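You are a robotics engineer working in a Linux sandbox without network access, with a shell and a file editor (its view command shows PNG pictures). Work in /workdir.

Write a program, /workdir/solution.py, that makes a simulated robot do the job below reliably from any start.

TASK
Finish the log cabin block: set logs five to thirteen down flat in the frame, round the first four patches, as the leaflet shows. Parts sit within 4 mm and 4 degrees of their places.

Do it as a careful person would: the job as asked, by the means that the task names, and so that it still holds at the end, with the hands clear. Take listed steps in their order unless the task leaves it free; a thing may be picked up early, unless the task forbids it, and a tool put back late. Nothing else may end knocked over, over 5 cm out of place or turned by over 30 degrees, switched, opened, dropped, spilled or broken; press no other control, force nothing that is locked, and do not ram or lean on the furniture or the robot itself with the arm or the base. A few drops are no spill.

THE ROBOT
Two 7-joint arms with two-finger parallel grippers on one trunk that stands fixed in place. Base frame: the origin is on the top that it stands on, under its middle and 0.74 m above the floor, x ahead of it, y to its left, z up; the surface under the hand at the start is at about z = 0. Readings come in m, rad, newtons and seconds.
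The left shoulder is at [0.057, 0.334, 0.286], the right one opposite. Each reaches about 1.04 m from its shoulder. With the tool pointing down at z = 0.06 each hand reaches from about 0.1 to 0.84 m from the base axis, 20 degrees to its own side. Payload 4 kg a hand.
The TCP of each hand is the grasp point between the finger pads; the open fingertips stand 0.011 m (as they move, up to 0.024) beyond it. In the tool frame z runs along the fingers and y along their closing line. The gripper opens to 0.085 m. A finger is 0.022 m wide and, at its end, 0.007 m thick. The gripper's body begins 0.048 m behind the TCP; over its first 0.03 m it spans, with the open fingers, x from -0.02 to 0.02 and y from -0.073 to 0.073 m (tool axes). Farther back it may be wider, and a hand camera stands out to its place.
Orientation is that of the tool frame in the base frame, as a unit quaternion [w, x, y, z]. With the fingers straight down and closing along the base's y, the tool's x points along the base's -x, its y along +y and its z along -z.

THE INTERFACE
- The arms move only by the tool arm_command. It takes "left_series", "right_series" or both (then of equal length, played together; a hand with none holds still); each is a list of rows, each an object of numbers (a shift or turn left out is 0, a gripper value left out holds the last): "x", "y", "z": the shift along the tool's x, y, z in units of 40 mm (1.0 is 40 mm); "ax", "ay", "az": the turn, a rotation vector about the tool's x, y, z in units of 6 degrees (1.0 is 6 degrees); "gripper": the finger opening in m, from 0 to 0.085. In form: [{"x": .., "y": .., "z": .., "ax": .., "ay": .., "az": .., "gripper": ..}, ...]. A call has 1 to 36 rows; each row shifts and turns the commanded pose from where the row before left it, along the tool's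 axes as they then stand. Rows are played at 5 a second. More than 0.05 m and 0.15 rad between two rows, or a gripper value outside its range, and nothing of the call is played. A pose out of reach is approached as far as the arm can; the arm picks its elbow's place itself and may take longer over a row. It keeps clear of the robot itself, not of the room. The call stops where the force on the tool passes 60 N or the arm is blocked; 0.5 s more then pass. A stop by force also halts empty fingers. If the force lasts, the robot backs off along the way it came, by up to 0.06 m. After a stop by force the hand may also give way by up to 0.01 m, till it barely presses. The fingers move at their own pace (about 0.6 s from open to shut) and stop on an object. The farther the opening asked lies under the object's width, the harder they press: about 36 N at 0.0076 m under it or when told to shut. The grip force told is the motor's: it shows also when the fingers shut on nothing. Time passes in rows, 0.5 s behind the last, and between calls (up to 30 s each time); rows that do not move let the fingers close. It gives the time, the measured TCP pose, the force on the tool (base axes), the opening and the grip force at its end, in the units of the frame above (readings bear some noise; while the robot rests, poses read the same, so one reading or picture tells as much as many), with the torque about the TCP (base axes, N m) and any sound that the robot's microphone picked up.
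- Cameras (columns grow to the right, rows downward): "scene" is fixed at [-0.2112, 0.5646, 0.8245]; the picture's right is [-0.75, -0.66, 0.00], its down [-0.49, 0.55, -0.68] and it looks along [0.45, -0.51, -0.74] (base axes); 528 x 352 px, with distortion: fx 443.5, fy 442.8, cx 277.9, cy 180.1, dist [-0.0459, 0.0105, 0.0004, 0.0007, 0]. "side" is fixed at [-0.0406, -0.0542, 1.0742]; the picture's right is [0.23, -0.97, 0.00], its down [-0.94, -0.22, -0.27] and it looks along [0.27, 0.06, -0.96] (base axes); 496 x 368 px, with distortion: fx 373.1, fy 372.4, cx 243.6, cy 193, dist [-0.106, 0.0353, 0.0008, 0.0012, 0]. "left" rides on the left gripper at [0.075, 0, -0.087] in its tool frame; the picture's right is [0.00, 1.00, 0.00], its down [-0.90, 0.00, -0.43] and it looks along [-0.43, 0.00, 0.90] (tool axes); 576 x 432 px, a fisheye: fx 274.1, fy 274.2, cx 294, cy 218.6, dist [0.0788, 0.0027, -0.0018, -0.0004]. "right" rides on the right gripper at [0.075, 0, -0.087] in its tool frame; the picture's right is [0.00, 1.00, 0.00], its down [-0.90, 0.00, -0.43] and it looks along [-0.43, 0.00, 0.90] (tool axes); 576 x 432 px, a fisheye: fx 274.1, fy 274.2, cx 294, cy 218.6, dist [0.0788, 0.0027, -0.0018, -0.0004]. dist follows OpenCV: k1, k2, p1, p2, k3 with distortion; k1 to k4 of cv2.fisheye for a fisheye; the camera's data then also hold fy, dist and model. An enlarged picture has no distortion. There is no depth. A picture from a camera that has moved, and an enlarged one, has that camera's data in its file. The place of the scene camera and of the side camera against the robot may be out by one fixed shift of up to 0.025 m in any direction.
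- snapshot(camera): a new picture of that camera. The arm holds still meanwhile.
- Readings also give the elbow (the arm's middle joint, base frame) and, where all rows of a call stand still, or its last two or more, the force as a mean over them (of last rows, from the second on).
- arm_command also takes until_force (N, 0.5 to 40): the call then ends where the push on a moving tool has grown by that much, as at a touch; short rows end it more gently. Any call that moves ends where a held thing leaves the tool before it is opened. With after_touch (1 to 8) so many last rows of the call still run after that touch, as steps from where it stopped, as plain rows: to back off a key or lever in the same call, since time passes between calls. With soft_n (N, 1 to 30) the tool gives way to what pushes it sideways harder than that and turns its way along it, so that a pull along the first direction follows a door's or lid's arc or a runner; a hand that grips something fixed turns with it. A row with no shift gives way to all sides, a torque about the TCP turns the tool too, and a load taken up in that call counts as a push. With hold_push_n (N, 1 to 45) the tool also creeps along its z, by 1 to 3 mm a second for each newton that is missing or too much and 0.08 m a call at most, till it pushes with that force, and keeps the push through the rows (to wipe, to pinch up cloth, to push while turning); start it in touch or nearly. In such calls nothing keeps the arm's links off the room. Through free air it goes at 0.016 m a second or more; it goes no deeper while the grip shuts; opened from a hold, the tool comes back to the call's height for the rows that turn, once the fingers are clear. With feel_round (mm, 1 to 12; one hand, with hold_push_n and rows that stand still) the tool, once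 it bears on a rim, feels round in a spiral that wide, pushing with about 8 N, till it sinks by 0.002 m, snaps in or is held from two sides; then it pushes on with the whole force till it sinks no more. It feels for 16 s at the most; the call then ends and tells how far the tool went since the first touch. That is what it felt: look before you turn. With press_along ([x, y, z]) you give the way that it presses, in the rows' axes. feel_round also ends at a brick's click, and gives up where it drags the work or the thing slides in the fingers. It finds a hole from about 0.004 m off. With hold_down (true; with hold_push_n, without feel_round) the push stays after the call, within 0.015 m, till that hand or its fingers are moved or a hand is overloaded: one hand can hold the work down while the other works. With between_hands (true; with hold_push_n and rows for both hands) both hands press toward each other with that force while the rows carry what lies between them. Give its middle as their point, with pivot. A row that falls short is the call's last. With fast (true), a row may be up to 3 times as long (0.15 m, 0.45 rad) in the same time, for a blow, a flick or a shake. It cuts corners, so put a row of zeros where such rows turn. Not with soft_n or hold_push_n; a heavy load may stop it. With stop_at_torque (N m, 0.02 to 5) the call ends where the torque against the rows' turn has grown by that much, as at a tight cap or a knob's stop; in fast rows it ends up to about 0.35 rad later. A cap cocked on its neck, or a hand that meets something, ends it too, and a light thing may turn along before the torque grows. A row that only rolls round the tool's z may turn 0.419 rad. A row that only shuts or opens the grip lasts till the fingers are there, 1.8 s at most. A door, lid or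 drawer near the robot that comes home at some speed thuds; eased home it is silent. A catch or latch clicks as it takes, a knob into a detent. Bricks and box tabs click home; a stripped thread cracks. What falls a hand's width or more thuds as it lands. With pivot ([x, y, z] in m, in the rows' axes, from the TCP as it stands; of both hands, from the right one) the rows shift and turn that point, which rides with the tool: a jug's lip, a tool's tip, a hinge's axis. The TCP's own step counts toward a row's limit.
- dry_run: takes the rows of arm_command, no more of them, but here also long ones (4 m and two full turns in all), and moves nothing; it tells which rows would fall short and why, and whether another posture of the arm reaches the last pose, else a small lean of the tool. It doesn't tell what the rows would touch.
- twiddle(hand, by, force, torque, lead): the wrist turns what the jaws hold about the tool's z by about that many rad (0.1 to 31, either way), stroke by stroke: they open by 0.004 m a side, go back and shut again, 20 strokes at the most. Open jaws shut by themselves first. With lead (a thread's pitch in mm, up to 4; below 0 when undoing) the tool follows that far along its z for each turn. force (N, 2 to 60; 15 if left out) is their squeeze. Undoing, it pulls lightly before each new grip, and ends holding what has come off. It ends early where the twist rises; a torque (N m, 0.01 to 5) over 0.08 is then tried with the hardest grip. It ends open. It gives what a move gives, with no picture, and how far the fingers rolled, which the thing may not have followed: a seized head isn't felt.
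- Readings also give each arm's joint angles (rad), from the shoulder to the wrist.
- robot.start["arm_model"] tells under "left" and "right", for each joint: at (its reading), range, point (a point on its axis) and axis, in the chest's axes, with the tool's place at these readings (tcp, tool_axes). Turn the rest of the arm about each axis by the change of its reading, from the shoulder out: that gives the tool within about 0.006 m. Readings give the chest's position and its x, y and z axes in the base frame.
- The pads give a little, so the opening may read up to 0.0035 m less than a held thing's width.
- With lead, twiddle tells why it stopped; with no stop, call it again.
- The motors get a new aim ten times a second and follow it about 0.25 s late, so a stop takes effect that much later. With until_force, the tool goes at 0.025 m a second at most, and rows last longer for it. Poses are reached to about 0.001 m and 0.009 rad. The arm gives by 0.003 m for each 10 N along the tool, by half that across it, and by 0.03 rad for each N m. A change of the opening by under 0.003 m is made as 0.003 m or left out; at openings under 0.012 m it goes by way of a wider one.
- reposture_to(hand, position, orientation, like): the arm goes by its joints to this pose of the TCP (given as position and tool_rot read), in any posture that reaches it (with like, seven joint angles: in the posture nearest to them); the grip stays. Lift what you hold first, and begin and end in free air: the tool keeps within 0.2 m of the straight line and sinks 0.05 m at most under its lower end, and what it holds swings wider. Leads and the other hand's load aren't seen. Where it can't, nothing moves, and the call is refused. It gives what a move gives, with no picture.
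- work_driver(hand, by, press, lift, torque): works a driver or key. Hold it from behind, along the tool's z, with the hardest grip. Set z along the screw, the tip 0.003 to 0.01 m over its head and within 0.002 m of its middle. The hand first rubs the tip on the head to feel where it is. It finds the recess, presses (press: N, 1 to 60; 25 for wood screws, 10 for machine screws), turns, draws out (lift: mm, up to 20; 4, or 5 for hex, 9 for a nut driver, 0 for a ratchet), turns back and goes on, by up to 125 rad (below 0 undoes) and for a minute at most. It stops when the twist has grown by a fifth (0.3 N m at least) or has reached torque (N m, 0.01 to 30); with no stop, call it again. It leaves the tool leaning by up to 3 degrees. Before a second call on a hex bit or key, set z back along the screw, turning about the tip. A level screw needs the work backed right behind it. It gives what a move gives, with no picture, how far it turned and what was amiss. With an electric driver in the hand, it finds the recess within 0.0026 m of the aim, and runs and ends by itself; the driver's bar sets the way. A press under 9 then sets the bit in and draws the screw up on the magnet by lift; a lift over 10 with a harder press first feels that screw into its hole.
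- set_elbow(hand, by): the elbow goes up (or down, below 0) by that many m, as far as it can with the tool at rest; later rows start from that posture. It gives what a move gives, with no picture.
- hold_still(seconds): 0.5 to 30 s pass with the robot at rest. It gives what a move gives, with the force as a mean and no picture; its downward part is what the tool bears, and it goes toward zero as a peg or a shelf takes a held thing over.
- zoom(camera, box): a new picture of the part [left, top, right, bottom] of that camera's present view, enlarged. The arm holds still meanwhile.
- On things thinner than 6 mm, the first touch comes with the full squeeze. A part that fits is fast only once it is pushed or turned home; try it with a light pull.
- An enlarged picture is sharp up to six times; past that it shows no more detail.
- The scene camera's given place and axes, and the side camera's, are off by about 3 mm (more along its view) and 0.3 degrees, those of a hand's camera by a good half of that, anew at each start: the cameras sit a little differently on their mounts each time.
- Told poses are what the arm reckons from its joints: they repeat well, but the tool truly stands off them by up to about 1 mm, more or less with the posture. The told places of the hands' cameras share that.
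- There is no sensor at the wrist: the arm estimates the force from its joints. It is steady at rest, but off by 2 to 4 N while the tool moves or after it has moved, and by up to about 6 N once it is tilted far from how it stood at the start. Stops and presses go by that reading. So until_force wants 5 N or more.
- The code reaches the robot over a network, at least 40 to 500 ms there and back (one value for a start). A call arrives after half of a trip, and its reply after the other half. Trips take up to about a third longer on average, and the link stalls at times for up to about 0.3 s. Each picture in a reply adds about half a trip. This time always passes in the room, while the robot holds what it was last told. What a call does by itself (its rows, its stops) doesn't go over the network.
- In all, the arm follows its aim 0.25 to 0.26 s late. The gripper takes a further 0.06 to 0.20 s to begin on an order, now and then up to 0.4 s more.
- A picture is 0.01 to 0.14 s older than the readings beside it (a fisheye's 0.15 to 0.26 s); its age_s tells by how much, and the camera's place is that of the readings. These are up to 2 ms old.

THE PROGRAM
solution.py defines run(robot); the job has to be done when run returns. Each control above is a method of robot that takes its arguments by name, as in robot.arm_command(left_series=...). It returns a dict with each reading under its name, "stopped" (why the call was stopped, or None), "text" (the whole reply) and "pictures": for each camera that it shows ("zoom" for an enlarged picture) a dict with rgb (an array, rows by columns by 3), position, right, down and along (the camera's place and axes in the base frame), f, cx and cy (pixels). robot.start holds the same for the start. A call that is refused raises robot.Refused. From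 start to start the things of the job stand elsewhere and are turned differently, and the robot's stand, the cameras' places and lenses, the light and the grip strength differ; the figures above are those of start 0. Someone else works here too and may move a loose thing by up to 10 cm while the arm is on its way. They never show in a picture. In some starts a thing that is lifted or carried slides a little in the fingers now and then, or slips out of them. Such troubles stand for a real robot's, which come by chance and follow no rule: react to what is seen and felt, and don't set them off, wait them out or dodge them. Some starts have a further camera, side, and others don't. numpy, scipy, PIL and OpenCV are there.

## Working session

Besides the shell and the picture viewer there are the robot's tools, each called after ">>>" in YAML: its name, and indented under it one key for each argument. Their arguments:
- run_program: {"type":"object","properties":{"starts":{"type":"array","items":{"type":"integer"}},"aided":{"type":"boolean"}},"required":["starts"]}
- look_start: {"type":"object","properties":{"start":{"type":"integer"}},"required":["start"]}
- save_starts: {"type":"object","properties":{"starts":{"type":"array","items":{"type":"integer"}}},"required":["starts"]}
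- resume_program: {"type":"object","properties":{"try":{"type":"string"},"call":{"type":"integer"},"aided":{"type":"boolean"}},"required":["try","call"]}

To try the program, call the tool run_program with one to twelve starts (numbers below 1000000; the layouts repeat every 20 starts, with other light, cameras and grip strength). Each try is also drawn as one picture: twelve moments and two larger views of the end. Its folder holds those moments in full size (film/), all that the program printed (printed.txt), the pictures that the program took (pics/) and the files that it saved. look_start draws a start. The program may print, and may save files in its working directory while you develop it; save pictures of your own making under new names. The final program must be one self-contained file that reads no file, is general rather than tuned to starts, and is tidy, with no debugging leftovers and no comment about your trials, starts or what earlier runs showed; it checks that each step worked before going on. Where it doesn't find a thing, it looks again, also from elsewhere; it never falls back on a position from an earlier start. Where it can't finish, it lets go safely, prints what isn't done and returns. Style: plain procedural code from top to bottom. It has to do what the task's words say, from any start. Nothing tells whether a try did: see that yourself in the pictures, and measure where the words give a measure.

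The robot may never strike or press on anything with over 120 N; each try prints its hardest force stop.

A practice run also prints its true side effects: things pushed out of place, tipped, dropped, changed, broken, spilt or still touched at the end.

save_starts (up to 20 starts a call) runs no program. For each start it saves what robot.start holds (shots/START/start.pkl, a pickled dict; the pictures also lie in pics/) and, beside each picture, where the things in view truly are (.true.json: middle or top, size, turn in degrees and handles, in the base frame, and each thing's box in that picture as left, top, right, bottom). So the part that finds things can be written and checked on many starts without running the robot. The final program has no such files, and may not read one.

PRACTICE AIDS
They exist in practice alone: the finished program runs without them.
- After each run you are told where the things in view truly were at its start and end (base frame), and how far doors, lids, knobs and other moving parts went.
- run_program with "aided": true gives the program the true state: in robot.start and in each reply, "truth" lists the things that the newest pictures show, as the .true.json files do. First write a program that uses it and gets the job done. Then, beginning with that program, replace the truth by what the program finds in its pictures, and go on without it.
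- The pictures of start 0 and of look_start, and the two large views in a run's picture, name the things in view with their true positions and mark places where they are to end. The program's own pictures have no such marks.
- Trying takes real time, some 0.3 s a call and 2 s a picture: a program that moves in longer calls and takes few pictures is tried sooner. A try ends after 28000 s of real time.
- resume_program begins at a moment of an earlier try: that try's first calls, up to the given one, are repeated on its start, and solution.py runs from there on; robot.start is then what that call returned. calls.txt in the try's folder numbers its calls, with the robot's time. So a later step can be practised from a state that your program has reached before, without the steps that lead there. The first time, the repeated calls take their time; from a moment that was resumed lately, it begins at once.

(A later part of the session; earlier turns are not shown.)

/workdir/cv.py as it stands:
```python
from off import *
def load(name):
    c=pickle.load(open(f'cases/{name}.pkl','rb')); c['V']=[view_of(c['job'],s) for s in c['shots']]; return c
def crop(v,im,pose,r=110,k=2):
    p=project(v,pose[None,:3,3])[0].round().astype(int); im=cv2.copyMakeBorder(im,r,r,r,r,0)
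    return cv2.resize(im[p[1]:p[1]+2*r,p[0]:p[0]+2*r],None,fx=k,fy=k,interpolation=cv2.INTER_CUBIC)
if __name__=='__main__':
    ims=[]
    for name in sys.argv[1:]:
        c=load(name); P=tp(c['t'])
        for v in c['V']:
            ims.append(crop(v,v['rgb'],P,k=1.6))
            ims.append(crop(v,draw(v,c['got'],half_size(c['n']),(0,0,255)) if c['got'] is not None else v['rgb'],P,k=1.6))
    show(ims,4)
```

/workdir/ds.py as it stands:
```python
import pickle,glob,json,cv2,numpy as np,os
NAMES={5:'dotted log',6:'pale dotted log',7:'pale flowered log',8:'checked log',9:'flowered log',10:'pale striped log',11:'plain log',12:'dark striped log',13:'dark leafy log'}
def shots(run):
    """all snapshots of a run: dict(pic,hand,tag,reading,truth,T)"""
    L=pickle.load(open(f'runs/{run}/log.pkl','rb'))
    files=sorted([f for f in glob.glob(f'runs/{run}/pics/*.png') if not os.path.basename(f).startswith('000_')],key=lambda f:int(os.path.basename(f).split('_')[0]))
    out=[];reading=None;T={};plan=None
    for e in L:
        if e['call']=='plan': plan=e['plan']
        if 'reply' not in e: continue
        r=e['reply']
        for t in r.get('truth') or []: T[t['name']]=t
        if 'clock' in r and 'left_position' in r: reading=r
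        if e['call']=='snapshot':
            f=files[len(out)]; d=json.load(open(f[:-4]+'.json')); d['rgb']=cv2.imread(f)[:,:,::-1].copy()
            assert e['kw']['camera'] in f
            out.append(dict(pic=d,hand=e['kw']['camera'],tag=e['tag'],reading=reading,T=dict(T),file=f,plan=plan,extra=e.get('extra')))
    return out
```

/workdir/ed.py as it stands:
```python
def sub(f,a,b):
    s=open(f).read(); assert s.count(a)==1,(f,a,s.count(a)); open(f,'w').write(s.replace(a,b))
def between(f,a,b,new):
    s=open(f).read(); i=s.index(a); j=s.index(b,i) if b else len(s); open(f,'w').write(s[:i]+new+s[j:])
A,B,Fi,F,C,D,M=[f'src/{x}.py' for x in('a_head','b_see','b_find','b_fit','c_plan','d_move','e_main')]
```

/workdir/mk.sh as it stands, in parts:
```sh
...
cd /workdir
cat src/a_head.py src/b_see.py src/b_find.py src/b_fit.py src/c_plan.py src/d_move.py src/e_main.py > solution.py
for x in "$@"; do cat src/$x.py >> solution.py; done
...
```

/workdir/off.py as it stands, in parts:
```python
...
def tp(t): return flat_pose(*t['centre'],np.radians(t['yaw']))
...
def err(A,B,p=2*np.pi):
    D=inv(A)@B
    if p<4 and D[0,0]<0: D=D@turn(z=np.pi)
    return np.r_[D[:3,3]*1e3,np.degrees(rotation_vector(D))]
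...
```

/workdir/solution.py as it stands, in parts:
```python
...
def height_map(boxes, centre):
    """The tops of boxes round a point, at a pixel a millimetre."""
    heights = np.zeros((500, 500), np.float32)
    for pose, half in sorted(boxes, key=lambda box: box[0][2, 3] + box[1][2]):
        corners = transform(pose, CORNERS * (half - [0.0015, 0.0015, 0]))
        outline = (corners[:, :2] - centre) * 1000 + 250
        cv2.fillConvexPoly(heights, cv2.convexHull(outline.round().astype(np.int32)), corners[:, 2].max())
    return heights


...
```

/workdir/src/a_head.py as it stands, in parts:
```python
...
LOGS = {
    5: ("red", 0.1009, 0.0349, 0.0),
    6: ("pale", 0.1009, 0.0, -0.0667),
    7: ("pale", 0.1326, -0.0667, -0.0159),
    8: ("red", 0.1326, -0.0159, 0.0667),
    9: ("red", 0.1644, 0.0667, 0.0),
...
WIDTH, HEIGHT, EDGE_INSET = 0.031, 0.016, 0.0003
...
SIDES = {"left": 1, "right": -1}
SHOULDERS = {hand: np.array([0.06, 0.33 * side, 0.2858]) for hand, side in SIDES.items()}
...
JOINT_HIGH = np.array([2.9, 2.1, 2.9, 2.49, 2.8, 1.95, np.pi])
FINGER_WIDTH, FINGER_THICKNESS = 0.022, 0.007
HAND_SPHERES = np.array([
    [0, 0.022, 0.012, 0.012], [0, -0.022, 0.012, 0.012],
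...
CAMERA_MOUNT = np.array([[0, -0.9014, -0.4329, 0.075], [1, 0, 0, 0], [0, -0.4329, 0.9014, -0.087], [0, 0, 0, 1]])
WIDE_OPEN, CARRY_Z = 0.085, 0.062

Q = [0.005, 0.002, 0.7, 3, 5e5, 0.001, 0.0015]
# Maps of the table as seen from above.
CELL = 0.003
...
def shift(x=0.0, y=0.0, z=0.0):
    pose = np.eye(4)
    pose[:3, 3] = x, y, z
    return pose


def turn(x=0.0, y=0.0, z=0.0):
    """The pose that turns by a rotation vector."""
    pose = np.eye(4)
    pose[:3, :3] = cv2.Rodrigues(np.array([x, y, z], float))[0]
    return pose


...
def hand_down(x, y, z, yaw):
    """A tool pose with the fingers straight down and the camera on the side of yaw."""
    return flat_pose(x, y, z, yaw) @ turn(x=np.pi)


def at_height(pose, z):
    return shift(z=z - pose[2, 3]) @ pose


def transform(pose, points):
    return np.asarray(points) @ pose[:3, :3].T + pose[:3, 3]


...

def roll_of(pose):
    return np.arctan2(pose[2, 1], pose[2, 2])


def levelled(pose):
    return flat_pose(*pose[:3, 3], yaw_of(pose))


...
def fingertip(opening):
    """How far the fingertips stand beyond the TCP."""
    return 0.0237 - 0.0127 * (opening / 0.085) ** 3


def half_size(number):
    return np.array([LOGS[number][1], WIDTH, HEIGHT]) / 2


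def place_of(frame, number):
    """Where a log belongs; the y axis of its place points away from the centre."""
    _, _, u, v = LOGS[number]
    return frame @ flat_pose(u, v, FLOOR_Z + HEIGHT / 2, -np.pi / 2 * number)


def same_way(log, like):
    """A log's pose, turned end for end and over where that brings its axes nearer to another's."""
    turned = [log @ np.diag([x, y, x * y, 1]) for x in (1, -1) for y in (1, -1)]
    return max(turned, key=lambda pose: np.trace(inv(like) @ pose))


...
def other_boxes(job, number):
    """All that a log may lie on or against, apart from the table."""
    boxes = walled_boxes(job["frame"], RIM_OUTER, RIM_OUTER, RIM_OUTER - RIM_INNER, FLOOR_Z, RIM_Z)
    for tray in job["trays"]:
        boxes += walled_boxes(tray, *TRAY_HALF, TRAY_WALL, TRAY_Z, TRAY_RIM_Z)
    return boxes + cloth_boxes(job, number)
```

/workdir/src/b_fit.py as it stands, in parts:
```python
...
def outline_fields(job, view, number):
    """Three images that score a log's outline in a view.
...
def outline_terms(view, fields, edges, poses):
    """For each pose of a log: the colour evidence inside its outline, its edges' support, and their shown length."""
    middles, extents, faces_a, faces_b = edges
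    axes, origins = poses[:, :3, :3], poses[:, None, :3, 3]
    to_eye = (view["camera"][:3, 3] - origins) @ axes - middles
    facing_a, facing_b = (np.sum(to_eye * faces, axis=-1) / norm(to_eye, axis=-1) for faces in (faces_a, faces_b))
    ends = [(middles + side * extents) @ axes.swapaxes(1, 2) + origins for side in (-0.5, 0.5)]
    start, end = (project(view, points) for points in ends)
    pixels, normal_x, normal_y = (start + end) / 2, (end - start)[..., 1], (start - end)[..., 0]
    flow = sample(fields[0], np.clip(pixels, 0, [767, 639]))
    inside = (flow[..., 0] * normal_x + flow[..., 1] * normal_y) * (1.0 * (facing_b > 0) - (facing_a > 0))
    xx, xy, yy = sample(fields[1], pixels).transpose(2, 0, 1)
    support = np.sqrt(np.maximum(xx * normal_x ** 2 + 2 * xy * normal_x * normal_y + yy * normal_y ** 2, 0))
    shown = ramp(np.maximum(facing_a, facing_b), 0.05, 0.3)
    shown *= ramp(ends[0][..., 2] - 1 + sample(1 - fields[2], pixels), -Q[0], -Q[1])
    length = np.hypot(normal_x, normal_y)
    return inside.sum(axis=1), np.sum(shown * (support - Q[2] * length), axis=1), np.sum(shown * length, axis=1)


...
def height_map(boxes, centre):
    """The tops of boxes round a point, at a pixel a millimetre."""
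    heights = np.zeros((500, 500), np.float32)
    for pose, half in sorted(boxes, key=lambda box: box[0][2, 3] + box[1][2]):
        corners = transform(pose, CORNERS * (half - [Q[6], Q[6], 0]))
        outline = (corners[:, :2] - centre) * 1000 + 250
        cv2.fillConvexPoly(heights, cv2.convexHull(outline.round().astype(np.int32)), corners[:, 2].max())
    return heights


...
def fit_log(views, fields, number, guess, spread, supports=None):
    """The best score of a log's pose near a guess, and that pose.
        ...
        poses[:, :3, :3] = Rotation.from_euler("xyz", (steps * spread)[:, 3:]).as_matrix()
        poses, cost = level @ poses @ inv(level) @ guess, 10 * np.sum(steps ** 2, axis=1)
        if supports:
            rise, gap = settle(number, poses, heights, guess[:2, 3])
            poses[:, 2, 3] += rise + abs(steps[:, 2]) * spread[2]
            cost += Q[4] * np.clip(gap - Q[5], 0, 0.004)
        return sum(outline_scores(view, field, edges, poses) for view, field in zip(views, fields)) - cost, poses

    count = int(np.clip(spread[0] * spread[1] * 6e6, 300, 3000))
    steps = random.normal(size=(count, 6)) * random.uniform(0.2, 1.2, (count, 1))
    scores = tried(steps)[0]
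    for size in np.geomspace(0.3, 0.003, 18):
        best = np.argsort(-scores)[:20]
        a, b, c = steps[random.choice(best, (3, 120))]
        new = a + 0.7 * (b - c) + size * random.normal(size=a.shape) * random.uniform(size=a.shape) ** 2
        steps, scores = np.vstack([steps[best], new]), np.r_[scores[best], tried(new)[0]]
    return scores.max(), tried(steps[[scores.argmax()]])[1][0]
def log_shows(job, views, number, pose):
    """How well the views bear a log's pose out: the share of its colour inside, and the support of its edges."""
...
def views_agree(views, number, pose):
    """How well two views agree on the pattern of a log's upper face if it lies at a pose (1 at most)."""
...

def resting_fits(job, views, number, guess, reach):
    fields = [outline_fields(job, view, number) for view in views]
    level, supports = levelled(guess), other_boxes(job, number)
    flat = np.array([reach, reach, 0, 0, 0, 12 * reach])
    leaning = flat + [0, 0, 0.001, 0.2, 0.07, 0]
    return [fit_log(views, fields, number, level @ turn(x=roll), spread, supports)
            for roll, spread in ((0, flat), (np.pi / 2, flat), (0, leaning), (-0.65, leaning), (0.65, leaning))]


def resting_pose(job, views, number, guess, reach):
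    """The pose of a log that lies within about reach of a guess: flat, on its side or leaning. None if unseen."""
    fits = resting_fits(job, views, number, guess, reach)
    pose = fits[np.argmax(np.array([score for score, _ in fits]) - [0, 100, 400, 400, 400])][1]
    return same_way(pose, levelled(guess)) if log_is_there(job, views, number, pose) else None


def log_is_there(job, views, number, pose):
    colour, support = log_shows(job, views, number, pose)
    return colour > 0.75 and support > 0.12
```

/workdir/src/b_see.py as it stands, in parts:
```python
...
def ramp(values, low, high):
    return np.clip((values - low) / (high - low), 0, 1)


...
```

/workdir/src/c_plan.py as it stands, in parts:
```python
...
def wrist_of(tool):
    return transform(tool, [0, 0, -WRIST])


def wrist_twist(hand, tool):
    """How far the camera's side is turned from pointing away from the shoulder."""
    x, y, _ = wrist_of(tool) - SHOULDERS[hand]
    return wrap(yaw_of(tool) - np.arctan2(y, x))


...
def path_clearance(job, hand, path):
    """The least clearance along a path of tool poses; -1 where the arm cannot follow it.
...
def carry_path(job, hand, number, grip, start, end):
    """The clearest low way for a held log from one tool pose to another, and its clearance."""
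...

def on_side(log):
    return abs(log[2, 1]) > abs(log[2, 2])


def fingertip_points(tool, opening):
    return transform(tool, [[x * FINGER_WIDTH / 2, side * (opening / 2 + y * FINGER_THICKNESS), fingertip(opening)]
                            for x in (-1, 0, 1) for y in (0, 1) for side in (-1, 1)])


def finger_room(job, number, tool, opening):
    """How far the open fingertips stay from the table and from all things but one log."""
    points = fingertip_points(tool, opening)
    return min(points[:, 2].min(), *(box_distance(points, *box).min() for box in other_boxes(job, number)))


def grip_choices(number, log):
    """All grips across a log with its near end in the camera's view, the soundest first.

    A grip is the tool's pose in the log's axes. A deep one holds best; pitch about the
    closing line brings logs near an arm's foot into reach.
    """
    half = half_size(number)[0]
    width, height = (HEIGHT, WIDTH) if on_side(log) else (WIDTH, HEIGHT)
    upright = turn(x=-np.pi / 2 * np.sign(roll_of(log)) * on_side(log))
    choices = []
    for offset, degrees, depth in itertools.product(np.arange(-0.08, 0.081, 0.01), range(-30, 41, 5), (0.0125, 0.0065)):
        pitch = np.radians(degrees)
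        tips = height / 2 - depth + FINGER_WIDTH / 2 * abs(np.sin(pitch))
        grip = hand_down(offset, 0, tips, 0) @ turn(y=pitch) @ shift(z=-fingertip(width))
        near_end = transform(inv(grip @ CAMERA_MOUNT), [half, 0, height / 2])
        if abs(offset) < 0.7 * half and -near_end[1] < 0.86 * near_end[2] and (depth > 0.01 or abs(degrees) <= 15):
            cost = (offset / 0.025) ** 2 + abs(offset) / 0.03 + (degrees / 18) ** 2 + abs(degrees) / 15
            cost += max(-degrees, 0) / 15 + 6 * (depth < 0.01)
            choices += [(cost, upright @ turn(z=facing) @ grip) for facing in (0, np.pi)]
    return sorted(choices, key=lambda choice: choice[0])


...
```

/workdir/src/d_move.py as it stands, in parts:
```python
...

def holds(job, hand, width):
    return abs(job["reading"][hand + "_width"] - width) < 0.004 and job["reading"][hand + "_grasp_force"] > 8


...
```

View /workdir/start0/pics/000_scene.png

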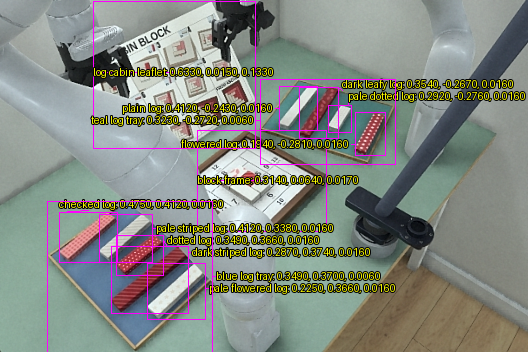

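```bash
cd /workdir && cat off.py cases.py ev3.py && for d in runs/008* runs/009* runs/010* runs/011* runs/012*; do echo $d $(grep -c "left the tool" $d/calls.txt) $(head -c 300 $d/printed.txt | tr '\n' '|'); done
```

```text
import ds,time,sys,pickle
for f in('a_head','b_see','b_find','b_fit','c_plan'):
    try: exec(open(f'src/{f}.py').read())
    except FileNotFoundError: pass
exec(open('src/d_move.py').read())
np.set_printoptions(precision=2,suppress=True,linewidth=170)
NAMES=ds.NAMES
def tp(t): return flat_pose(*t['centre'],np.radians(t['yaw']))
def newjob(): return dict(table={},mount={h:np.eye(4) for h in SIDES},aim={},logs={},laid=[],barred=[])
def view_of(job,s):
    job['reading']=s['reading']
    for h in SIDES: job['aim'][h]=measured_tool(job,h)
    v=make_view(job,s['hand'],s['pic']); v['rgb']=s['pic']['rgb']; return v
def show(ims,cols=3,out='v/a.png',scale=1):
    ims=[np.ascontiguousarray(i) for i in ims]
    while len(ims)%cols: ims.append(ims[0]*0)
    im=np.vstack([np.hstack(ims[i:i+cols]) for i in range(0,len(ims),cols)])
    if scale!=1: im=cv2.resize(im,None,fx=scale,fy=scale,interpolation=cv2.INTER_AREA)
    cv2.imwrite(out,im[:,:,::-1])
def classes(v):
    c={'red':(255,0,0),'pale':(255,255,255),'brown':(130,60,20),'table':(0,150,0),'tray':(0,80,255)}
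    im=sum(v[k][...,None]*np.array(x) for k,x in c.items()).clip(0,255)
    im[~v['seen']]=im[~v['seen']]*.3+np.array([70,0,90])
    return im.astype(np.uint8)
def draw(v,pose,half,col,im=None):
    im=v['rgb'].copy() if im is None else im
    m,e,a,b=box_edges(half,0.004); eye=transform(inv(pose),v['camera'][:3,3])
    vis=(((eye-m)*a).sum(1)>0)|(((eye-m)*b).sum(1)>0)
    for p in project(v,transform(pose,m[vis])): cv2.circle(im,tuple((p*16).round().astype(int).tolist()),10,col,-1,cv2.LINE_AA,4)
    return im
def state(job,s,n):
    T=s['T']; job['laid']=[k for k in LOGS if k!=n and abs(T[NAMES[k]]['centre'][2]-0.026)<0.002 and norm(place_of(tp(T['block frame']),k)[:2,3]-T[NAMES[k]]['centre'][:2])<0.005]
    job['logs']={k:tp(T[NAMES[k]]) for k in LOGS if k!=n and k not in job['laid']}
    if norm(job['frame'][:2,3]-T['block frame']['centre'][:2])>0.003: job['frame']=at_height(tp(T['block frame']),0)
RUNS=['010_start40','010_start41','010_start43','010_start44','010_start46','010_start47']
def err(A,B,p=2*np.pi):
    D=inv(A)@B
    if p<4 and D[0,0]<0: D=D@turn(z=np.pi)
    return np.r_[D[:3,3]*1e3,np.degrees(rotation_vector(D))]
def setup(run):
    S=ds.shots(run); job=newjob(); V=[view_of(job,s) for s in S[:2]]
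    job['frame']=find_frame(V,np.eye(4))[1]; job['leaflet']=find_leaflet(V); job['walls']=find_walls(V); job['trays']=find_trays(V); job['cal']={}
    for h in SIDES:
        C=[view_of(job,s) for s in S if s['tag']=='cal' and s['hand']==h]
        F,M,q=fit_frame(C,job['frame'],[],0.002); job['mount'][h]=M
        C=[view_of(job,s) for s in S if s['tag']=='cal' and s['hand']==h]
        job['frame']=F=with_pink_patch_toward_y(C[0],F,np.eye(4)); job['cal'][h]=F,q,C
    return S,job
"""collect all resting_pose calls (views + job + truth) of logged runs into cases/*.pkl"""
from off import *
import glob,os
os.makedirs('cases',exist_ok=True)
for run in sorted(sum((glob.glob(f'runs/{a}*') for a in sys.argv[1:]),[])):
    if not os.path.exists(run+'/log.pkl'): continue
    name=run[5:]; S=ds.shots(name); L=pickle.load(open(run+'/log.pkl','rb')); pic=0; tag=''; frame=None; seen=set()
    for e in L:
        if e['call']!='spy':
            tag=e['tag']; pic+=e['call']=='snapshot' and 'reply' in e
            if e['call']=='snapshot': frame=None
        elif e['tag']=='fit_frame' and e['result'][2]>0.45: frame=at_height(levelled(e['result'][0]),0)
        elif e['tag']=='resting_pose':
            n,guess,reach=e['args']; ss=S[pic-2:pic] if 'inspect' in tag else S[pic-1:pic]; t=ss[-1]['T'][NAMES[n]]
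            key=(n,len(ss),tuple(t['centre']),t['tilt'],'transfer' in tag)
            if key in seen: continue
            seen.add(key); job=dict(ss[-1]['extra']); job['logs']=dict(job['logs']); job['logs'].pop(n,None)
            if frame is not None: job['frame']=frame
            pickle.dump(dict(job=job,shots=[dict(pic=s['pic'],hand=s['hand'],reading=s['reading']) for s in ss],n=n,guess=guess,reach=reach,t=t,T=ss[-1]['T'],got=e['result'],tag=tag),open(f'cases/{name[:3]}_{name[9:]}_{pic-1:03d}.pkl','wb'))
"""one line per inspect: true pose in place axes, and the fit's error; plus actions in between"""
import sys,glob,pickle,numpy as np,os
exec(open('src/a_head.py').read())
from ds import NAMES
np.set_printoptions(precision=0,suppress=True,linewidth=170)
def tp(t): return flat_pose(*t['centre'],np.radians(t['yaw']))
lim=int(os.environ.get('LIM',5)); only=[int(a) for a in sys.argv[2:]]
for run in sorted(glob.glob(f'runs/{sys.argv[1]}*')):
    if not os.path.exists(run+'/log.pkl'): continue
    L=pickle.load(open(run+'/log.pkl','rb')); T={}; tag=''; i=0; pic=0; acts=[]; lines={}
    for e in L:
        r=e.get('reply')
        if e['call']!='spy':
            i+=1; tag=e['tag']; pic+=e['call']=='snapshot'
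            for k,s in(('survey','Sv'),('grasp','G'),('set_in','In'),('set_aside','As'),('slide','Sl'),('nudge','Nu')):
                if k in tag and 'inspect' not in tag and s not in acts: acts.append(s)
        if r:
            for t in r.get('truth') or []: T[t['name']]=t
            if r.get('stopped') and 'left the tool' in r['stopped']: acts.append('SLIP')
            elif r.get('stopped') and 'slide' not in tag: acts.append('stop')
        if e['call']=='spy' and e['tag']=='resting_pose':
            n=e['args'][0]; x=e['result']; t=T[NAMES[n]]; P=place_of(at_height(tp(T['block frame']),0),n); D=inv(P)@same_way(tp(t),P); tl=min(t['tilt'],180-t['tilt'])
            if x is None: f='NONE'
            else:
                E=inv(tp(t))@levelled(x); ft=np.degrees(np.arccos(min(1,abs(x[2,2])))); d=norm(E[:3,3])*1e3; y=abs(np.degrees(wrap(yaw_of(E),np.pi)))
                f='' if d<2 and y<1.5 and abs(ft-tl)<4 else f'FIT{d:.0f}/{y:.0f}/t{ft:.0f}'
            if 'inspect' in tag or f:
                if acts or f: lines.setdefault(n,[]).append(f"{'+'.join(acts)}>[{i}p{pic-1}]{D[0,3]*1e3:.0f},{D[1,3]*1e3:.0f},{D[2,3]*1e3:.0f} y{np.degrees(yaw_of(D)):.0f}"+(f" T{tl}" if tl else '')+(' '+f if f else ''))
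                acts=[]
    print(run[5:])
    for n,l in lines.items():
        if not only or n in only: print(' ',n,' | '.join(l[:lim]),'...' if len(l)>lim else '')
runs/008_start22 0 left t 12.6 p [0.34 0.2994 0.4998] err mm [ 0. -0.6 -0.2] mrad [-1.4 -1.4 -1.4] F [1.4, 0.5, -0.5] w 0.0851 0.0| dq [-0.01 -0. -0. 0. -0. -0. 0.01] |right t 25.1 p [ 0.3397 -0.3001 0.5 ] err mm [-0.3 -0.1 0. ] mrad [ 1.4 4.2 -1.4] F [1.7, -0.2, 1.2] w 0.0851 0.0| dq [-0.2
runs/008_start23 0 left t 3.5 p [0.3403 0.2998 0.4999] err mm [ 0.3 -0.2 -0.1] mrad [-2.8 0. 2.8] F [1.4, -0.2, -0.6] w 0.0851 0.0| dq [ 0.21 -0.01 0.2 0.01 0.01 -0. -0.01] |right t 15.7 p [ 0.3404 -0.2997 0.4999] err mm [ 0.4 0.3 -0.1] mrad [-2.8 -2.8 2.8] F [-1.0, -0.7, -0.2] w 0.0851 0.1| dq [ 0
runs/008_start26 0 left t 12.9 p [0.3399 0.2995 0.5003] err mm [-0.1 -0.5 0.3] mrad [ 1.4 1.4 -2.8] F [0.0, 1.0, -1.3] w 0.0851 0.0| dq [-0.28 0.01 -0.26 -0.01 -0. 0. 0.02] |right t 25.6 p [ 0.3399 -0.3001 0.4997] err mm [-0.1 -0.1 -0.3] mrad [-2.8 2.8 1.4] F [-0.2, -1.2, -0.5] w 0.0851 0.1| dq [-0
runs/008_start29 0 left t 12.4 p [0.3404 0.3 0.4999] err mm [ 0.4 0. -0.1] mrad [-4.2 1.4 -2.8] F [-0.1, -2.9, -0.9] w 0.0851 0.3| dq [-0.02 0. -0.01 -0. -0. 0. 0.01] |right t 24.9 p [ 0.3398 -0.3001 0.5003] err mm [-0.2 -0.1 0.3] mrad [ 1.4 1.4 -0. ] F [0.8, -0.1, 1.5] w 0.0851 0.0| dq [ 0
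runs/008_start32 0 left t 12.7 p [0.3396 0.3 0.4996] err mm [-0.4 0. -0.4] mrad [ 2.8 -0. -2.8] F [-2.3, -0.2, -0.1] w 0.0853 0.1| dq [ 0.05 -0. 0.04 0. 0. -0. 0. ] |right t 16.3 p [ 0.3395 -0.2998 0.5003] err mm [-0.5 0.2 0.3] mrad [-2.8 -2.8 -2.8] F [0.2, 0.2, -0.2] w 0.0853 0.0| dq [ 0
runs/008_start35 0 left t 12.8 p [0.3403 0.3002 0.4999] err mm [ 0.3 0.2 -0.1] mrad [ 1.4 -1.4 -1.4] F [0.1, -1.2, 0.8] w 0.0852 0.2| dq [ 0.13 -0. 0.12 0.01 0.01 -0. -0. ] |right t 16.1 p [ 0.3396 -0.3004 0.5004] err mm [-0.4 -0.4 0.4] mrad [0. 0. 1.4] F [1.9, 2.6, 0.9] w 0.0852 0.0| dq [ 0.19 -0
runs/009_start40 0 8 carry stopped stopped in row 23 (left hand): the held thing left the tool;|8 no grip None|8 no grip None|8 no grip None|13 carry stopped stopped in row 18 (right hand): the held thing left the tool|13 carry stopped stopped in row 32 (right hand): the held thing left the tool|13 lift stopped stoppe
runs/009_start41 0 6 carry stopped stopped in row 20 (right hand): the held thing left the tool|6 no plan None|6 no plan None|6 no plan None|8 carry stopped stopped in row 20 (left hand): the held thing left the tool;|8 no grip None|8 no grip None|8 no grip None|11 lift stopped stopped in row 5 (right hand): the held
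runs/010_start40 0 6 moved late |8 carry stopped the held thing left the tool; |8 lies tilted [0.478, 0.368, 0.018] 6|9 lift stopped the held thing left the tool; |park failed|real 772 clock 588.9|
runs/010_start41 0 8 carry stopped the held thing left the tool;|8 descend stopped the force on the tool changed|8 descend stopped the force on the tool changed|8 descend stopped the force on the tool changed |11 off [-0.1 0.6 9. ] 5|12 off [0.9 3.6 8. ] 45|real 720 clock 558.0|
runs/010_start43 0 real 644 clock 473.8|
runs/010_start44 0 real 668 clock 524.0|
runs/010_start46 0 8 carry stopped the held thing left the tool; |13 lift stopped the held thing left the tool;|real 808 clock 620.0|
runs/010_start47 0 real 676 clock 508.2|
runs/011_start40 0 real 996|
runs/011_start43 0 real 955|
runs/012_start43 0 start [-0.5 0.6 0. ] 0 0 [0.289, 0.105, 0.017]| touch -0.1 [-1. -0. 0.] [-1. -0. 1.] [-1. 1. 7.] None [-1.1 12.1 0. ]|closed out 12 [-1.5 11.6 0. ] -2 0 [0.289, 0.105, 0.017]| touch 0.1 [-2. -1. 0.] [ 0. -0. -0.] [4. 1. 9.] None [7.3 0.6 0. ]|closed along 10 [ 6.5 12.7 0. ] -3 0 [0.289, 0.
```

```bash
cd /workdir && cat > t29.py <<'E'
import sys,glob,pickle,numpy as np,os
exec(open('src/a_head.py').read())
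from ds import NAMES
np.set_printoptions(precision=0,suppress=True,linewidth=170)
for run in sorted(glob.glob('runs/0*')):
    if not os.path.exists(run+'/log.pkl'): continue
    try: L=[e for e in pickle.load(open(run+'/log.pkl','rb')) if e.get('reply')]
    except Exception as ex: continue
    for i,e in enumerate(L):
        r=e['reply']
        if r.get('stopped') and 'left the tool' in r['stopped']:
            hand='left' if 'left hand' in r['stopped'] or 'left_series' in e['kw'] else 'right'
            try: n=int(str(e['tag']).split()[0])
            except: n=None
            p=np.array(r[hand+'_position']); out=[]
            for e2 in L[i:i+14]:
                for t in e2['reply'].get('truth') or []:
                    if n and t['name']==NAMES[n]: out=[np.r_[(np.array(t['centre'])-p)*1e3,t['tilt']]]
            print(run[5:],e['tag'],r['stopped'][:25],'z',round(p[2],3),out)
E
python3 t29.py
```

```text
009_start40 8 carry stopped in row 23 (left h z 0.093 [array([  7.,  23., -79., 163.])]
009_start40 13 carry stopped in row 18 (right  z 0.094 [array([ -6., -14., -76.,   1.])]
009_start40 13 carry stopped in row 32 (right  z 0.094 [array([ 15.,  -5., -56.,   8.])]
009_start40 13 lift stopped in row 3 (left ha z 0.089 [array([  7.,  -9., -52.,   8.])]
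009_start40 13 lift stopped in row 2 (left ha z 0.083 [array([  7.,  -8., -47.,   8.])]
009_start41 6 carry stopped in row 20 (right  z 0.093 [array([  0., -14., -77.,  90.])]
009_start41 8 carry stopped in row 20 (left h z 0.093 [array([ -3.,   0., -59.,  90.])]
009_start41 11 lift stopped in row 5 (right h z 0.091 [array([  2.,   0., -75.,   0.])]
010_start40 8 carry stopped in row 5 (left ha z 0.08 [array([ -1.,  27., -62.,   6.])]
010_start40 9 lift stopped in row 4 (left ha z 0.08 [array([  6.,   1., -64.,   0.])]
010_start41 8 carry stopped in row 12 (left h z 0.08 [array([ 11.,  24., -54.,   0.])]
010_start46 8 carry stopped in row 5 (left ha z 0.08 [array([ 37.,  10., -72.,   0.])]
010_start46 13 lift stopped in row 4 (right h z 0.08 [array([  3.,  14., -64.,   0.])]
013_start42 5 grasp<transfer stopped in row 4 (left ha z 0.08 [array([ -0.,   1., -46.,  90.])]
013_start49 10 grasp<transfer stopped in row 5 (left ha z 0.064 [array([  2.,   1., -56.,   0.])]
```

```bash
cd /workdir && rm -rf src_bak2 && cp -r src src_bak2 && cat > e1.py <<'E'
from ed import *
sub(A,"FINGER_WIDTH, FINGER_THICKNESS = 0.022, 0.007\n","FINGER_WIDTH = 0.022\nFINGER_PROFILE = (0, 0), (0.004, 0), (0.007, 0), (0.01, 0.005), (0.013, 0.005), (0.013, 0.01)\n")
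sub(A,"Q = [0.005, 0.002, 0.7, 3, 5e5, 0.001, 0.0015]\n","")
sub(A,'''def roll_of(pose):
    return np.arctan2(pose[2, 1], pose[2, 2])


''','')
for a,b in (("-Q[0], -Q[1]","-0.005, -0.002"),("Q[2]","0.7"),("Q[3]","3"),("Q[4]","5e5"),("Q[5]","0.001"),("[Q[6], Q[6], 0]","[0.0015, 0.0015, 0]")): sub(F,a,b)
between(F,"def resting_fits","def log_is_there",'''def resting_pose(job, views, number, guess, reach):
    """The pose of a log that lies within about reach of a guess: flat, on its side or leaning. None if unseen."""
    fields = [outline_fields(job, view, number) for view in views]
    level, supports = levelled(guess), other_boxes(job, number)
    flat = np.array([reach, reach, 0, 0, 0, 12 * reach])
    leaning = flat + [0, 0, 0.001, 0.2, 0.07, 0]
    fits = []
    for roll, spread, doubt in ((0, flat, 0), (np.pi / 2, flat, 100),
                                (0, leaning, 700), (-0.65, leaning, 700), (0.65, leaning, 700)):
        score, pose = fit_log(views, fields, number, level @ turn(x=roll), spread, supports)
        fits.append((score - doubt + 3000 * ramp(views_agree(views, number, pose), 0.4, 1), pose))
    pose = max(fits, key=lambda fit: fit[0])[1]
    return same_way(pose, level) if log_is_there(job, views, number, pose) else None


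''')
between(C,"def on_side","def finger_room",'''def finger_points(tool, opening):
    """Points on the ends of the fingers, which grow thicker behind their tips."""
    return transform(tool, [[x * FINGER_WIDTH / 2, side * (opening / 2 + out), fingertip(opening) - back]
                            for x in (-1, 0, 1) for out, back in FINGER_PROFILE for side in (-1, 1)])


''')
sub(C,"points = fingertip_points(tool, opening)","points = finger_points(tool, opening)")
between(C,"def grip_choices",None,'''def grip_choices(number):
    """All grips across a log with its near end in the camera's view, the soundest first.

    A grip is the tool's pose in the log's axes. A deep one holds best; pitch about the
    closing line brings logs near an arm's foot into reach.
    """
    half, choices = half_size(number)[0], []
    for offset, degrees, depth in itertools.product(np.arange(-0.08, 0.081, 0.01), range(-30, 41, 5), (0.0125, 0.0065)):
        pitch = np.radians(degrees)
        tips = HEIGHT / 2 - depth + FINGER_WIDTH / 2 * abs(np.sin(pitch))
        grip = hand_down(offset, 0, tips, 0) @ turn(y=pitch) @ shift(z=-fingertip(WIDTH))
        near_end = transform(inv(grip @ CAMERA_MOUNT), [half, 0, HEIGHT / 2])
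        if abs(offset) < 0.7 * half and -near_end[1] < 0.86 * near_end[2] and (depth > 0.01 or abs(degrees) <= 15):
            cost = (offset / 0.025) ** 2 + abs(offset) / 0.03 + (degrees / 18) ** 2 + abs(degrees) / 15
            cost += max(-degrees, 0) / 15 + 6 * (depth < 0.01)
            choices += [(cost, turn(z=facing) @ grip) for facing in (0, np.pi)]
    return sorted(choices, key=lambda choice: choice[0])


def carried(log):
    return at_height(levelled(log), CARRY_Z)


def plan_transfer(job, number, goal):
    """The best hand, grip and opening to take a log to a goal, or None if no hand can get there.

    Its "fingers" is the room that they have beside the log; with none, the log has to be freed first.
    """
    log = job["logs"][number]
    best, best_cost = None, np.inf
    for grip_cost, grip in grip_choices(number):
        if grip_cost >= best_cost:
            break
        take, lifted = log @ grip, carried(log) @ grip
        fingers, opening = max((min(finger_room(job, number, take, WIDTH + gap), 0.003) - loss, WIDTH + gap)
                               for gap, loss in ((0.012, 0), (0.006, 0.001)))
        grip_cost += 1500 * (0.003 - fingers) if fingers > 0 else 30
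        for hand in SIDES:
            barred = any(hand == used and norm(take - tool) < 0.012 for used, tool in job["barred"])
            if barred or grip_cost >= best_cost:
                continue
            take_room = path_clearance(job, hand, [take, lifted, shift(z=0.09) @ take])
            for end_for_end in (np.eye(4), turn(z=np.pi)) if take_room > 0.004 else ():
                put, over = (pose @ end_for_end @ grip for pose in (goal, carried(goal)))
                room = min(take_room, path_clearance(job, hand, [put, shift(z=0.04) @ over]))
                reach = max(norm(wrist_of(tool) - SHOULDERS[hand]) for tool in (take, over))
                twist = abs(wrist_twist(hand, over) - wrist_twist(hand, take))
                cost = grip_cost + 12 * max(reach - 0.55, 0) + 0.2 * twist ** 2
                if room < 0.004 or cost >= best_cost:
                    continue
                room = min(room, carry_path(job, hand, number, grip, lifted, over)[1])
                cost += 150 * max(0.025 - room, 0)
                if room >= 0.004 and cost < best_cost:
                    best_cost = cost
                    best = dict(hand=hand, grip=grip, opening=opening, fingers=fingers, end_for_end=end_for_end)
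    return best
''')
sub(D,'''def holds(job, hand, width):
    return abs(job["reading"][hand + "_width"] - width) < 0.004''','''def holds(job, hand):
    return abs(job["reading"][hand + "_width"] - WIDTH) < 0.004''')
E
python3 e1.py && cat > t30.py <<'E'
# wide search for pale logs in the frame from a poor guess
from cv import *
import glob,os
part,parts=map(int,sys.argv[1:3]); t0=time.time(); rng=np.random.default_rng(1)
names=[os.path.basename(f)[:-4] for f in sorted(glob.glob('cases/013*.pkl'))]; k=0
for name in names:
    c=pickle.load(open(f'cases/{name}.pkl','rb')); job,n=c['job'],c['n']; P=tp(c['t'])
    if len(c['shots'])<2 or LOGS[n][0]!='pale' or abs((inv(job['frame'])@P)[:2,3]).max()>0.125: continue
    k+=1
    if k%parts!=part: continue
    print(name,n,c['t']['tilt'],(inv(place_of(job['frame'],n))@P)[:3,3]*1e3)
E
python3 t30.py 0 1
```

```text
013_45_096 6 0 [-4.1  -0.18  0.  ]
013_45_098 6 0 [-4.24 -0.27  0.  ]
013_45_100 6 0 [-2.88 14.4   0.  ]
013_45_113 6 0 [-1.16 -0.38  0.  ]
013_45_122 7 0 [-0.94  1.47  0.  ]
013_45_174 6 0 [12.11 -0.11  0.  ]
013_45_178 7 0 [-0.81  1.74  0.  ]
013_48_034 6 0 [-1.53  5.95  0.  ]
013_48_036 6 0 [-1.51  6.33  0.  ]
013_48_038 6 0 [-0.05  2.27  0.  ]
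013_48_045 7 180 [-13.62  22.28   0.  ]
013_48_047 7 180 [-12.73  22.33   0.  ]
013_48_052 7 180 [-0.7  -0.44  0.  ]
013_48_102 10 0 [ 73.35 -20.47  16.  ]
013_48_104 10 0 [ 73.88 -20.42  16.  ]
013_48_109 10 0 [ 0.55 -0.3   0.  ]
013_48_116 11 0 [-36.34 -64.17  16.  ]
013_48_118 11 0 [-36.35 -64.13  16.  ]
013_48_123 11 0 [-1.12 -1.31  0.  ]
013_49_031 6 0 [-21.39 -30.33  16.  ]
013_49_033 6 0 [-20.85 -30.25  16.  ]
013_49_038 6 0 [0.96 3.29 0.  ]
013_49_040 6 0 [1.1  3.33 0.  ]
013_49_042 6 0 [0.17 1.12 0.  ]
013_49_049 7 0 [0.85 3.98 0.  ]
013_49_051 7 0 [0.91 3.62 0.  ]
013_49_053 7 0 [1.9  2.11 0.  ]
013_49_108 10 39 [ 4.28 -1.92  7.  ]
013_49_110 10 39 [ 4.27 -1.55  7.  ]
013_51_030 6 0 [0.92 4.46 0.  ]
013_51_032 6 0 [1.1  4.58 0.  ]
013_51_034 6 0 [0.47 0.44 0.  ]
013_51_045 7 0 [19.64 10.99  0.  ]
013_51_047 7 0 [19.88 11.18  0.  ]
013_53_030 6 0 [10.79  7.1   0.  ]
013_53_032 6 0 [10.88  7.54  0.  ]
013_53_034 6 0 [2.4  0.21 0.  ]
013_53_041 7 0 [13.71 25.58  0.  ]
013_53_043 7 0 [13.5  25.55  0.  ]
013_53_048 7 0 [0.78 0.42 0.  ]
013_53_083 10 8 [-26.09 -15.93  16.  ]
013_53_085 10 8 [-26.04 -16.51  16.  ]
013_53_090 10 0 [-0.05 -1.95  0.  ]
013_53_097 11 20 [0.64 1.8  4.  ]
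013_53_099 11 20 [1.24 1.67 4.  ]
013_53_103 11 0 [ 0.42 -0.69  0.  ]
```

```bash
cd /workdir && cat > t30.py <<'E'
# wide search for pale logs in the frame from a poor guess
from cv import *
import glob,os
part,parts=map(int,sys.argv[1:3]); t0=time.time()
names='45_096 45_100 45_122 45_174 48_034 48_045 48_102 48_116 49_031 49_049 49_108 51_030 51_045 53_030 53_041 53_083 53_097 53_103'.split()
src=open('src/b_fit.py').read(); exec(src.replace("300, 3000)","300, 30000)").replace("6e6",os.environ.get('K','6e6')))
for name in names[part::parts]:
    c=load('013_'+name); job,n=c['job'],c['n']; P=tp(c['t']); V=c['V']; rng=np.random.default_rng(int(name[3:]))
    fields=[outline_fields(job,v,n) for v in V]; sup=other_boxes(job,n); out=[]
    true=fit_log(V,fields,n,P,np.array([.002,.002,0,0,0,.02]),sup)[0]
    for k in range(3):
        a=rng.uniform(0,7); guess=shift(*rng.uniform(.02,.045)*np.array([np.cos(a),np.sin(a)]))@P@turn(z=rng.uniform(-.3,.3)); t=time.time()
        s,p=fit_log(V,fields,n,guess,np.array([.03,.03,0,0,0,.3]),sup); e=err(P,p,np.pi)
        out.append(f"{s-true:6.0f} {e[0]:4.0f},{e[1]:4.0f},{e[5]:4.0f} {np.array(log_shows(job,V,n,p))}")
    print(name,n,c['t']['tilt'],round(true),' | '.join(out),round(time.time()-t,1),flush=True)
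E
export OMP_NUM_THREADS=1 OPENBLAS_NUM_THREADS=1; python3 t30.py 0 2 > o1 & OMP_NUM_THREADS=1 python3 t30.py 1 2 > o2; wait; cat o1 o2
```

```text
45_096 6 0 981    -18    0,   0,   0 [1.   0.47] |    -14    0,   0,   0 [1.   0.47] |    -28    0,   0,   0 [1.   0.47] 1.5
45_122 7 0 1316     -5    1,   0,  -0 [0.99 0.51] |    -16    1,   0,  -0 [0.99 0.51] |    -10    1,   0,  -0 [0.99 0.51] 1.7
48_034 6 0 1168    -20    0,   0,  -1 [1.   0.52] |    -13   -0,   0,  -1 [1.   0.52] |    -19    0,   0,  -1 [1.   0.52] 1.4
48_102 10 0 7422    -18    0,  -0,  -0 [1.   0.54] |    -17    0,  -0,  -0 [1.   0.54] |    -24    0,  -0,  -0 [1.   0.54] 1.9
49_031 6 0 1149     -7    0,   0,  -0 [1.   0.47] |    -26    0,   0,  -0 [1.   0.47] |    -18    0,   0,  -0 [1.   0.47] 1.4
49_108 10 39 -57    134   -2, -20,  -1 [0.85 0.04] |    148   -2, -20,  -1 [0.85 0.04] |    129   -2, -20,  -1 [0.85 0.04] 1.9
51_045 7 0 1349    -16   -1,   1,  -0 [1.   0.54] |    -15   -0,   1,  -0 [1.   0.55] |    -14   -0,   1,  -0 [1.   0.54] 1.6
53_041 7 0 1618    -24    0,  -0,  -0 [0.99 0.62] |    -23    0,  -0,  -0 [0.99 0.62] |    -16    0,  -0,  -0 [0.99 0.62] 1.5
53_097 11 20 1080    -26   -1,   1,   0 [1.   0.32] |    -38   -0,   1,   0 [1.   0.32] |    -13   -0,   1,   0 [1.   0.33] 1.9
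45_100 6 0 1527    -16    0,  -0,  -0 [1.   0.58] |    -24    1,  -0,  -0 [1.   0.58] |    -23    0,  -0,  -0 [1.   0.58] 1.5
45_174 6 0 -187    783   57,   3,   1 [ 0.99 -0.14] |    810   57,   3,   1 [ 0.99 -0.15] |    697   57, -60,   0 [ 0.87 -0.23] 1.6
48_045 7 180 1192     -6    2,   1,  -0 [0.99 0.48] |     -6    2,   1,  -0 [0.99 0.48] |     -2    2,   1,  -0 [0.99 0.48] 1.6
48_116 11 0 5863    -22    1,   0,  -1 [1.   0.47] |     -6    1,   0,  -1 [1.   0.47] |     -9    1,   0,  -1 [1.   0.47] 2.0
49_049 7 0 1129     -9    1,  -1,  -1 [0.98 0.55] |    -19    1,  -1,  -1 [0.98 0.55] |    -17    0,  -1,  -1 [0.98 0.55] 1.5
51_030 6 0 1060    -18   -0,   0,  -0 [1.   0.57] |    -25   -0,   0,  -0 [1.   0.57] |     -6   -0,   0,  -0 [1.   0.57] 1.4
53_030 6 0 1075    -15    1,   0,  -1 [1.   0.52] |    -21    1,   0,  -1 [1.   0.52] |     -4    1,   0,  -1 [1.   0.52] 1.4
53_083 10 8 1910    217    5,  -0,  -0 [1.   0.23] |    210    5,  -0,  -0 [1.   0.23] |    216    5,  -0,  -0 [1.   0.23] 1.7
53_103 11 0 1432  -1295   -6,  22,   1 [0.86 0.07] |  -1472   -6, 116,   1 [0.35 0.05] |    -16   -1,  -0,   1 [1.   0.79] 1.9
```

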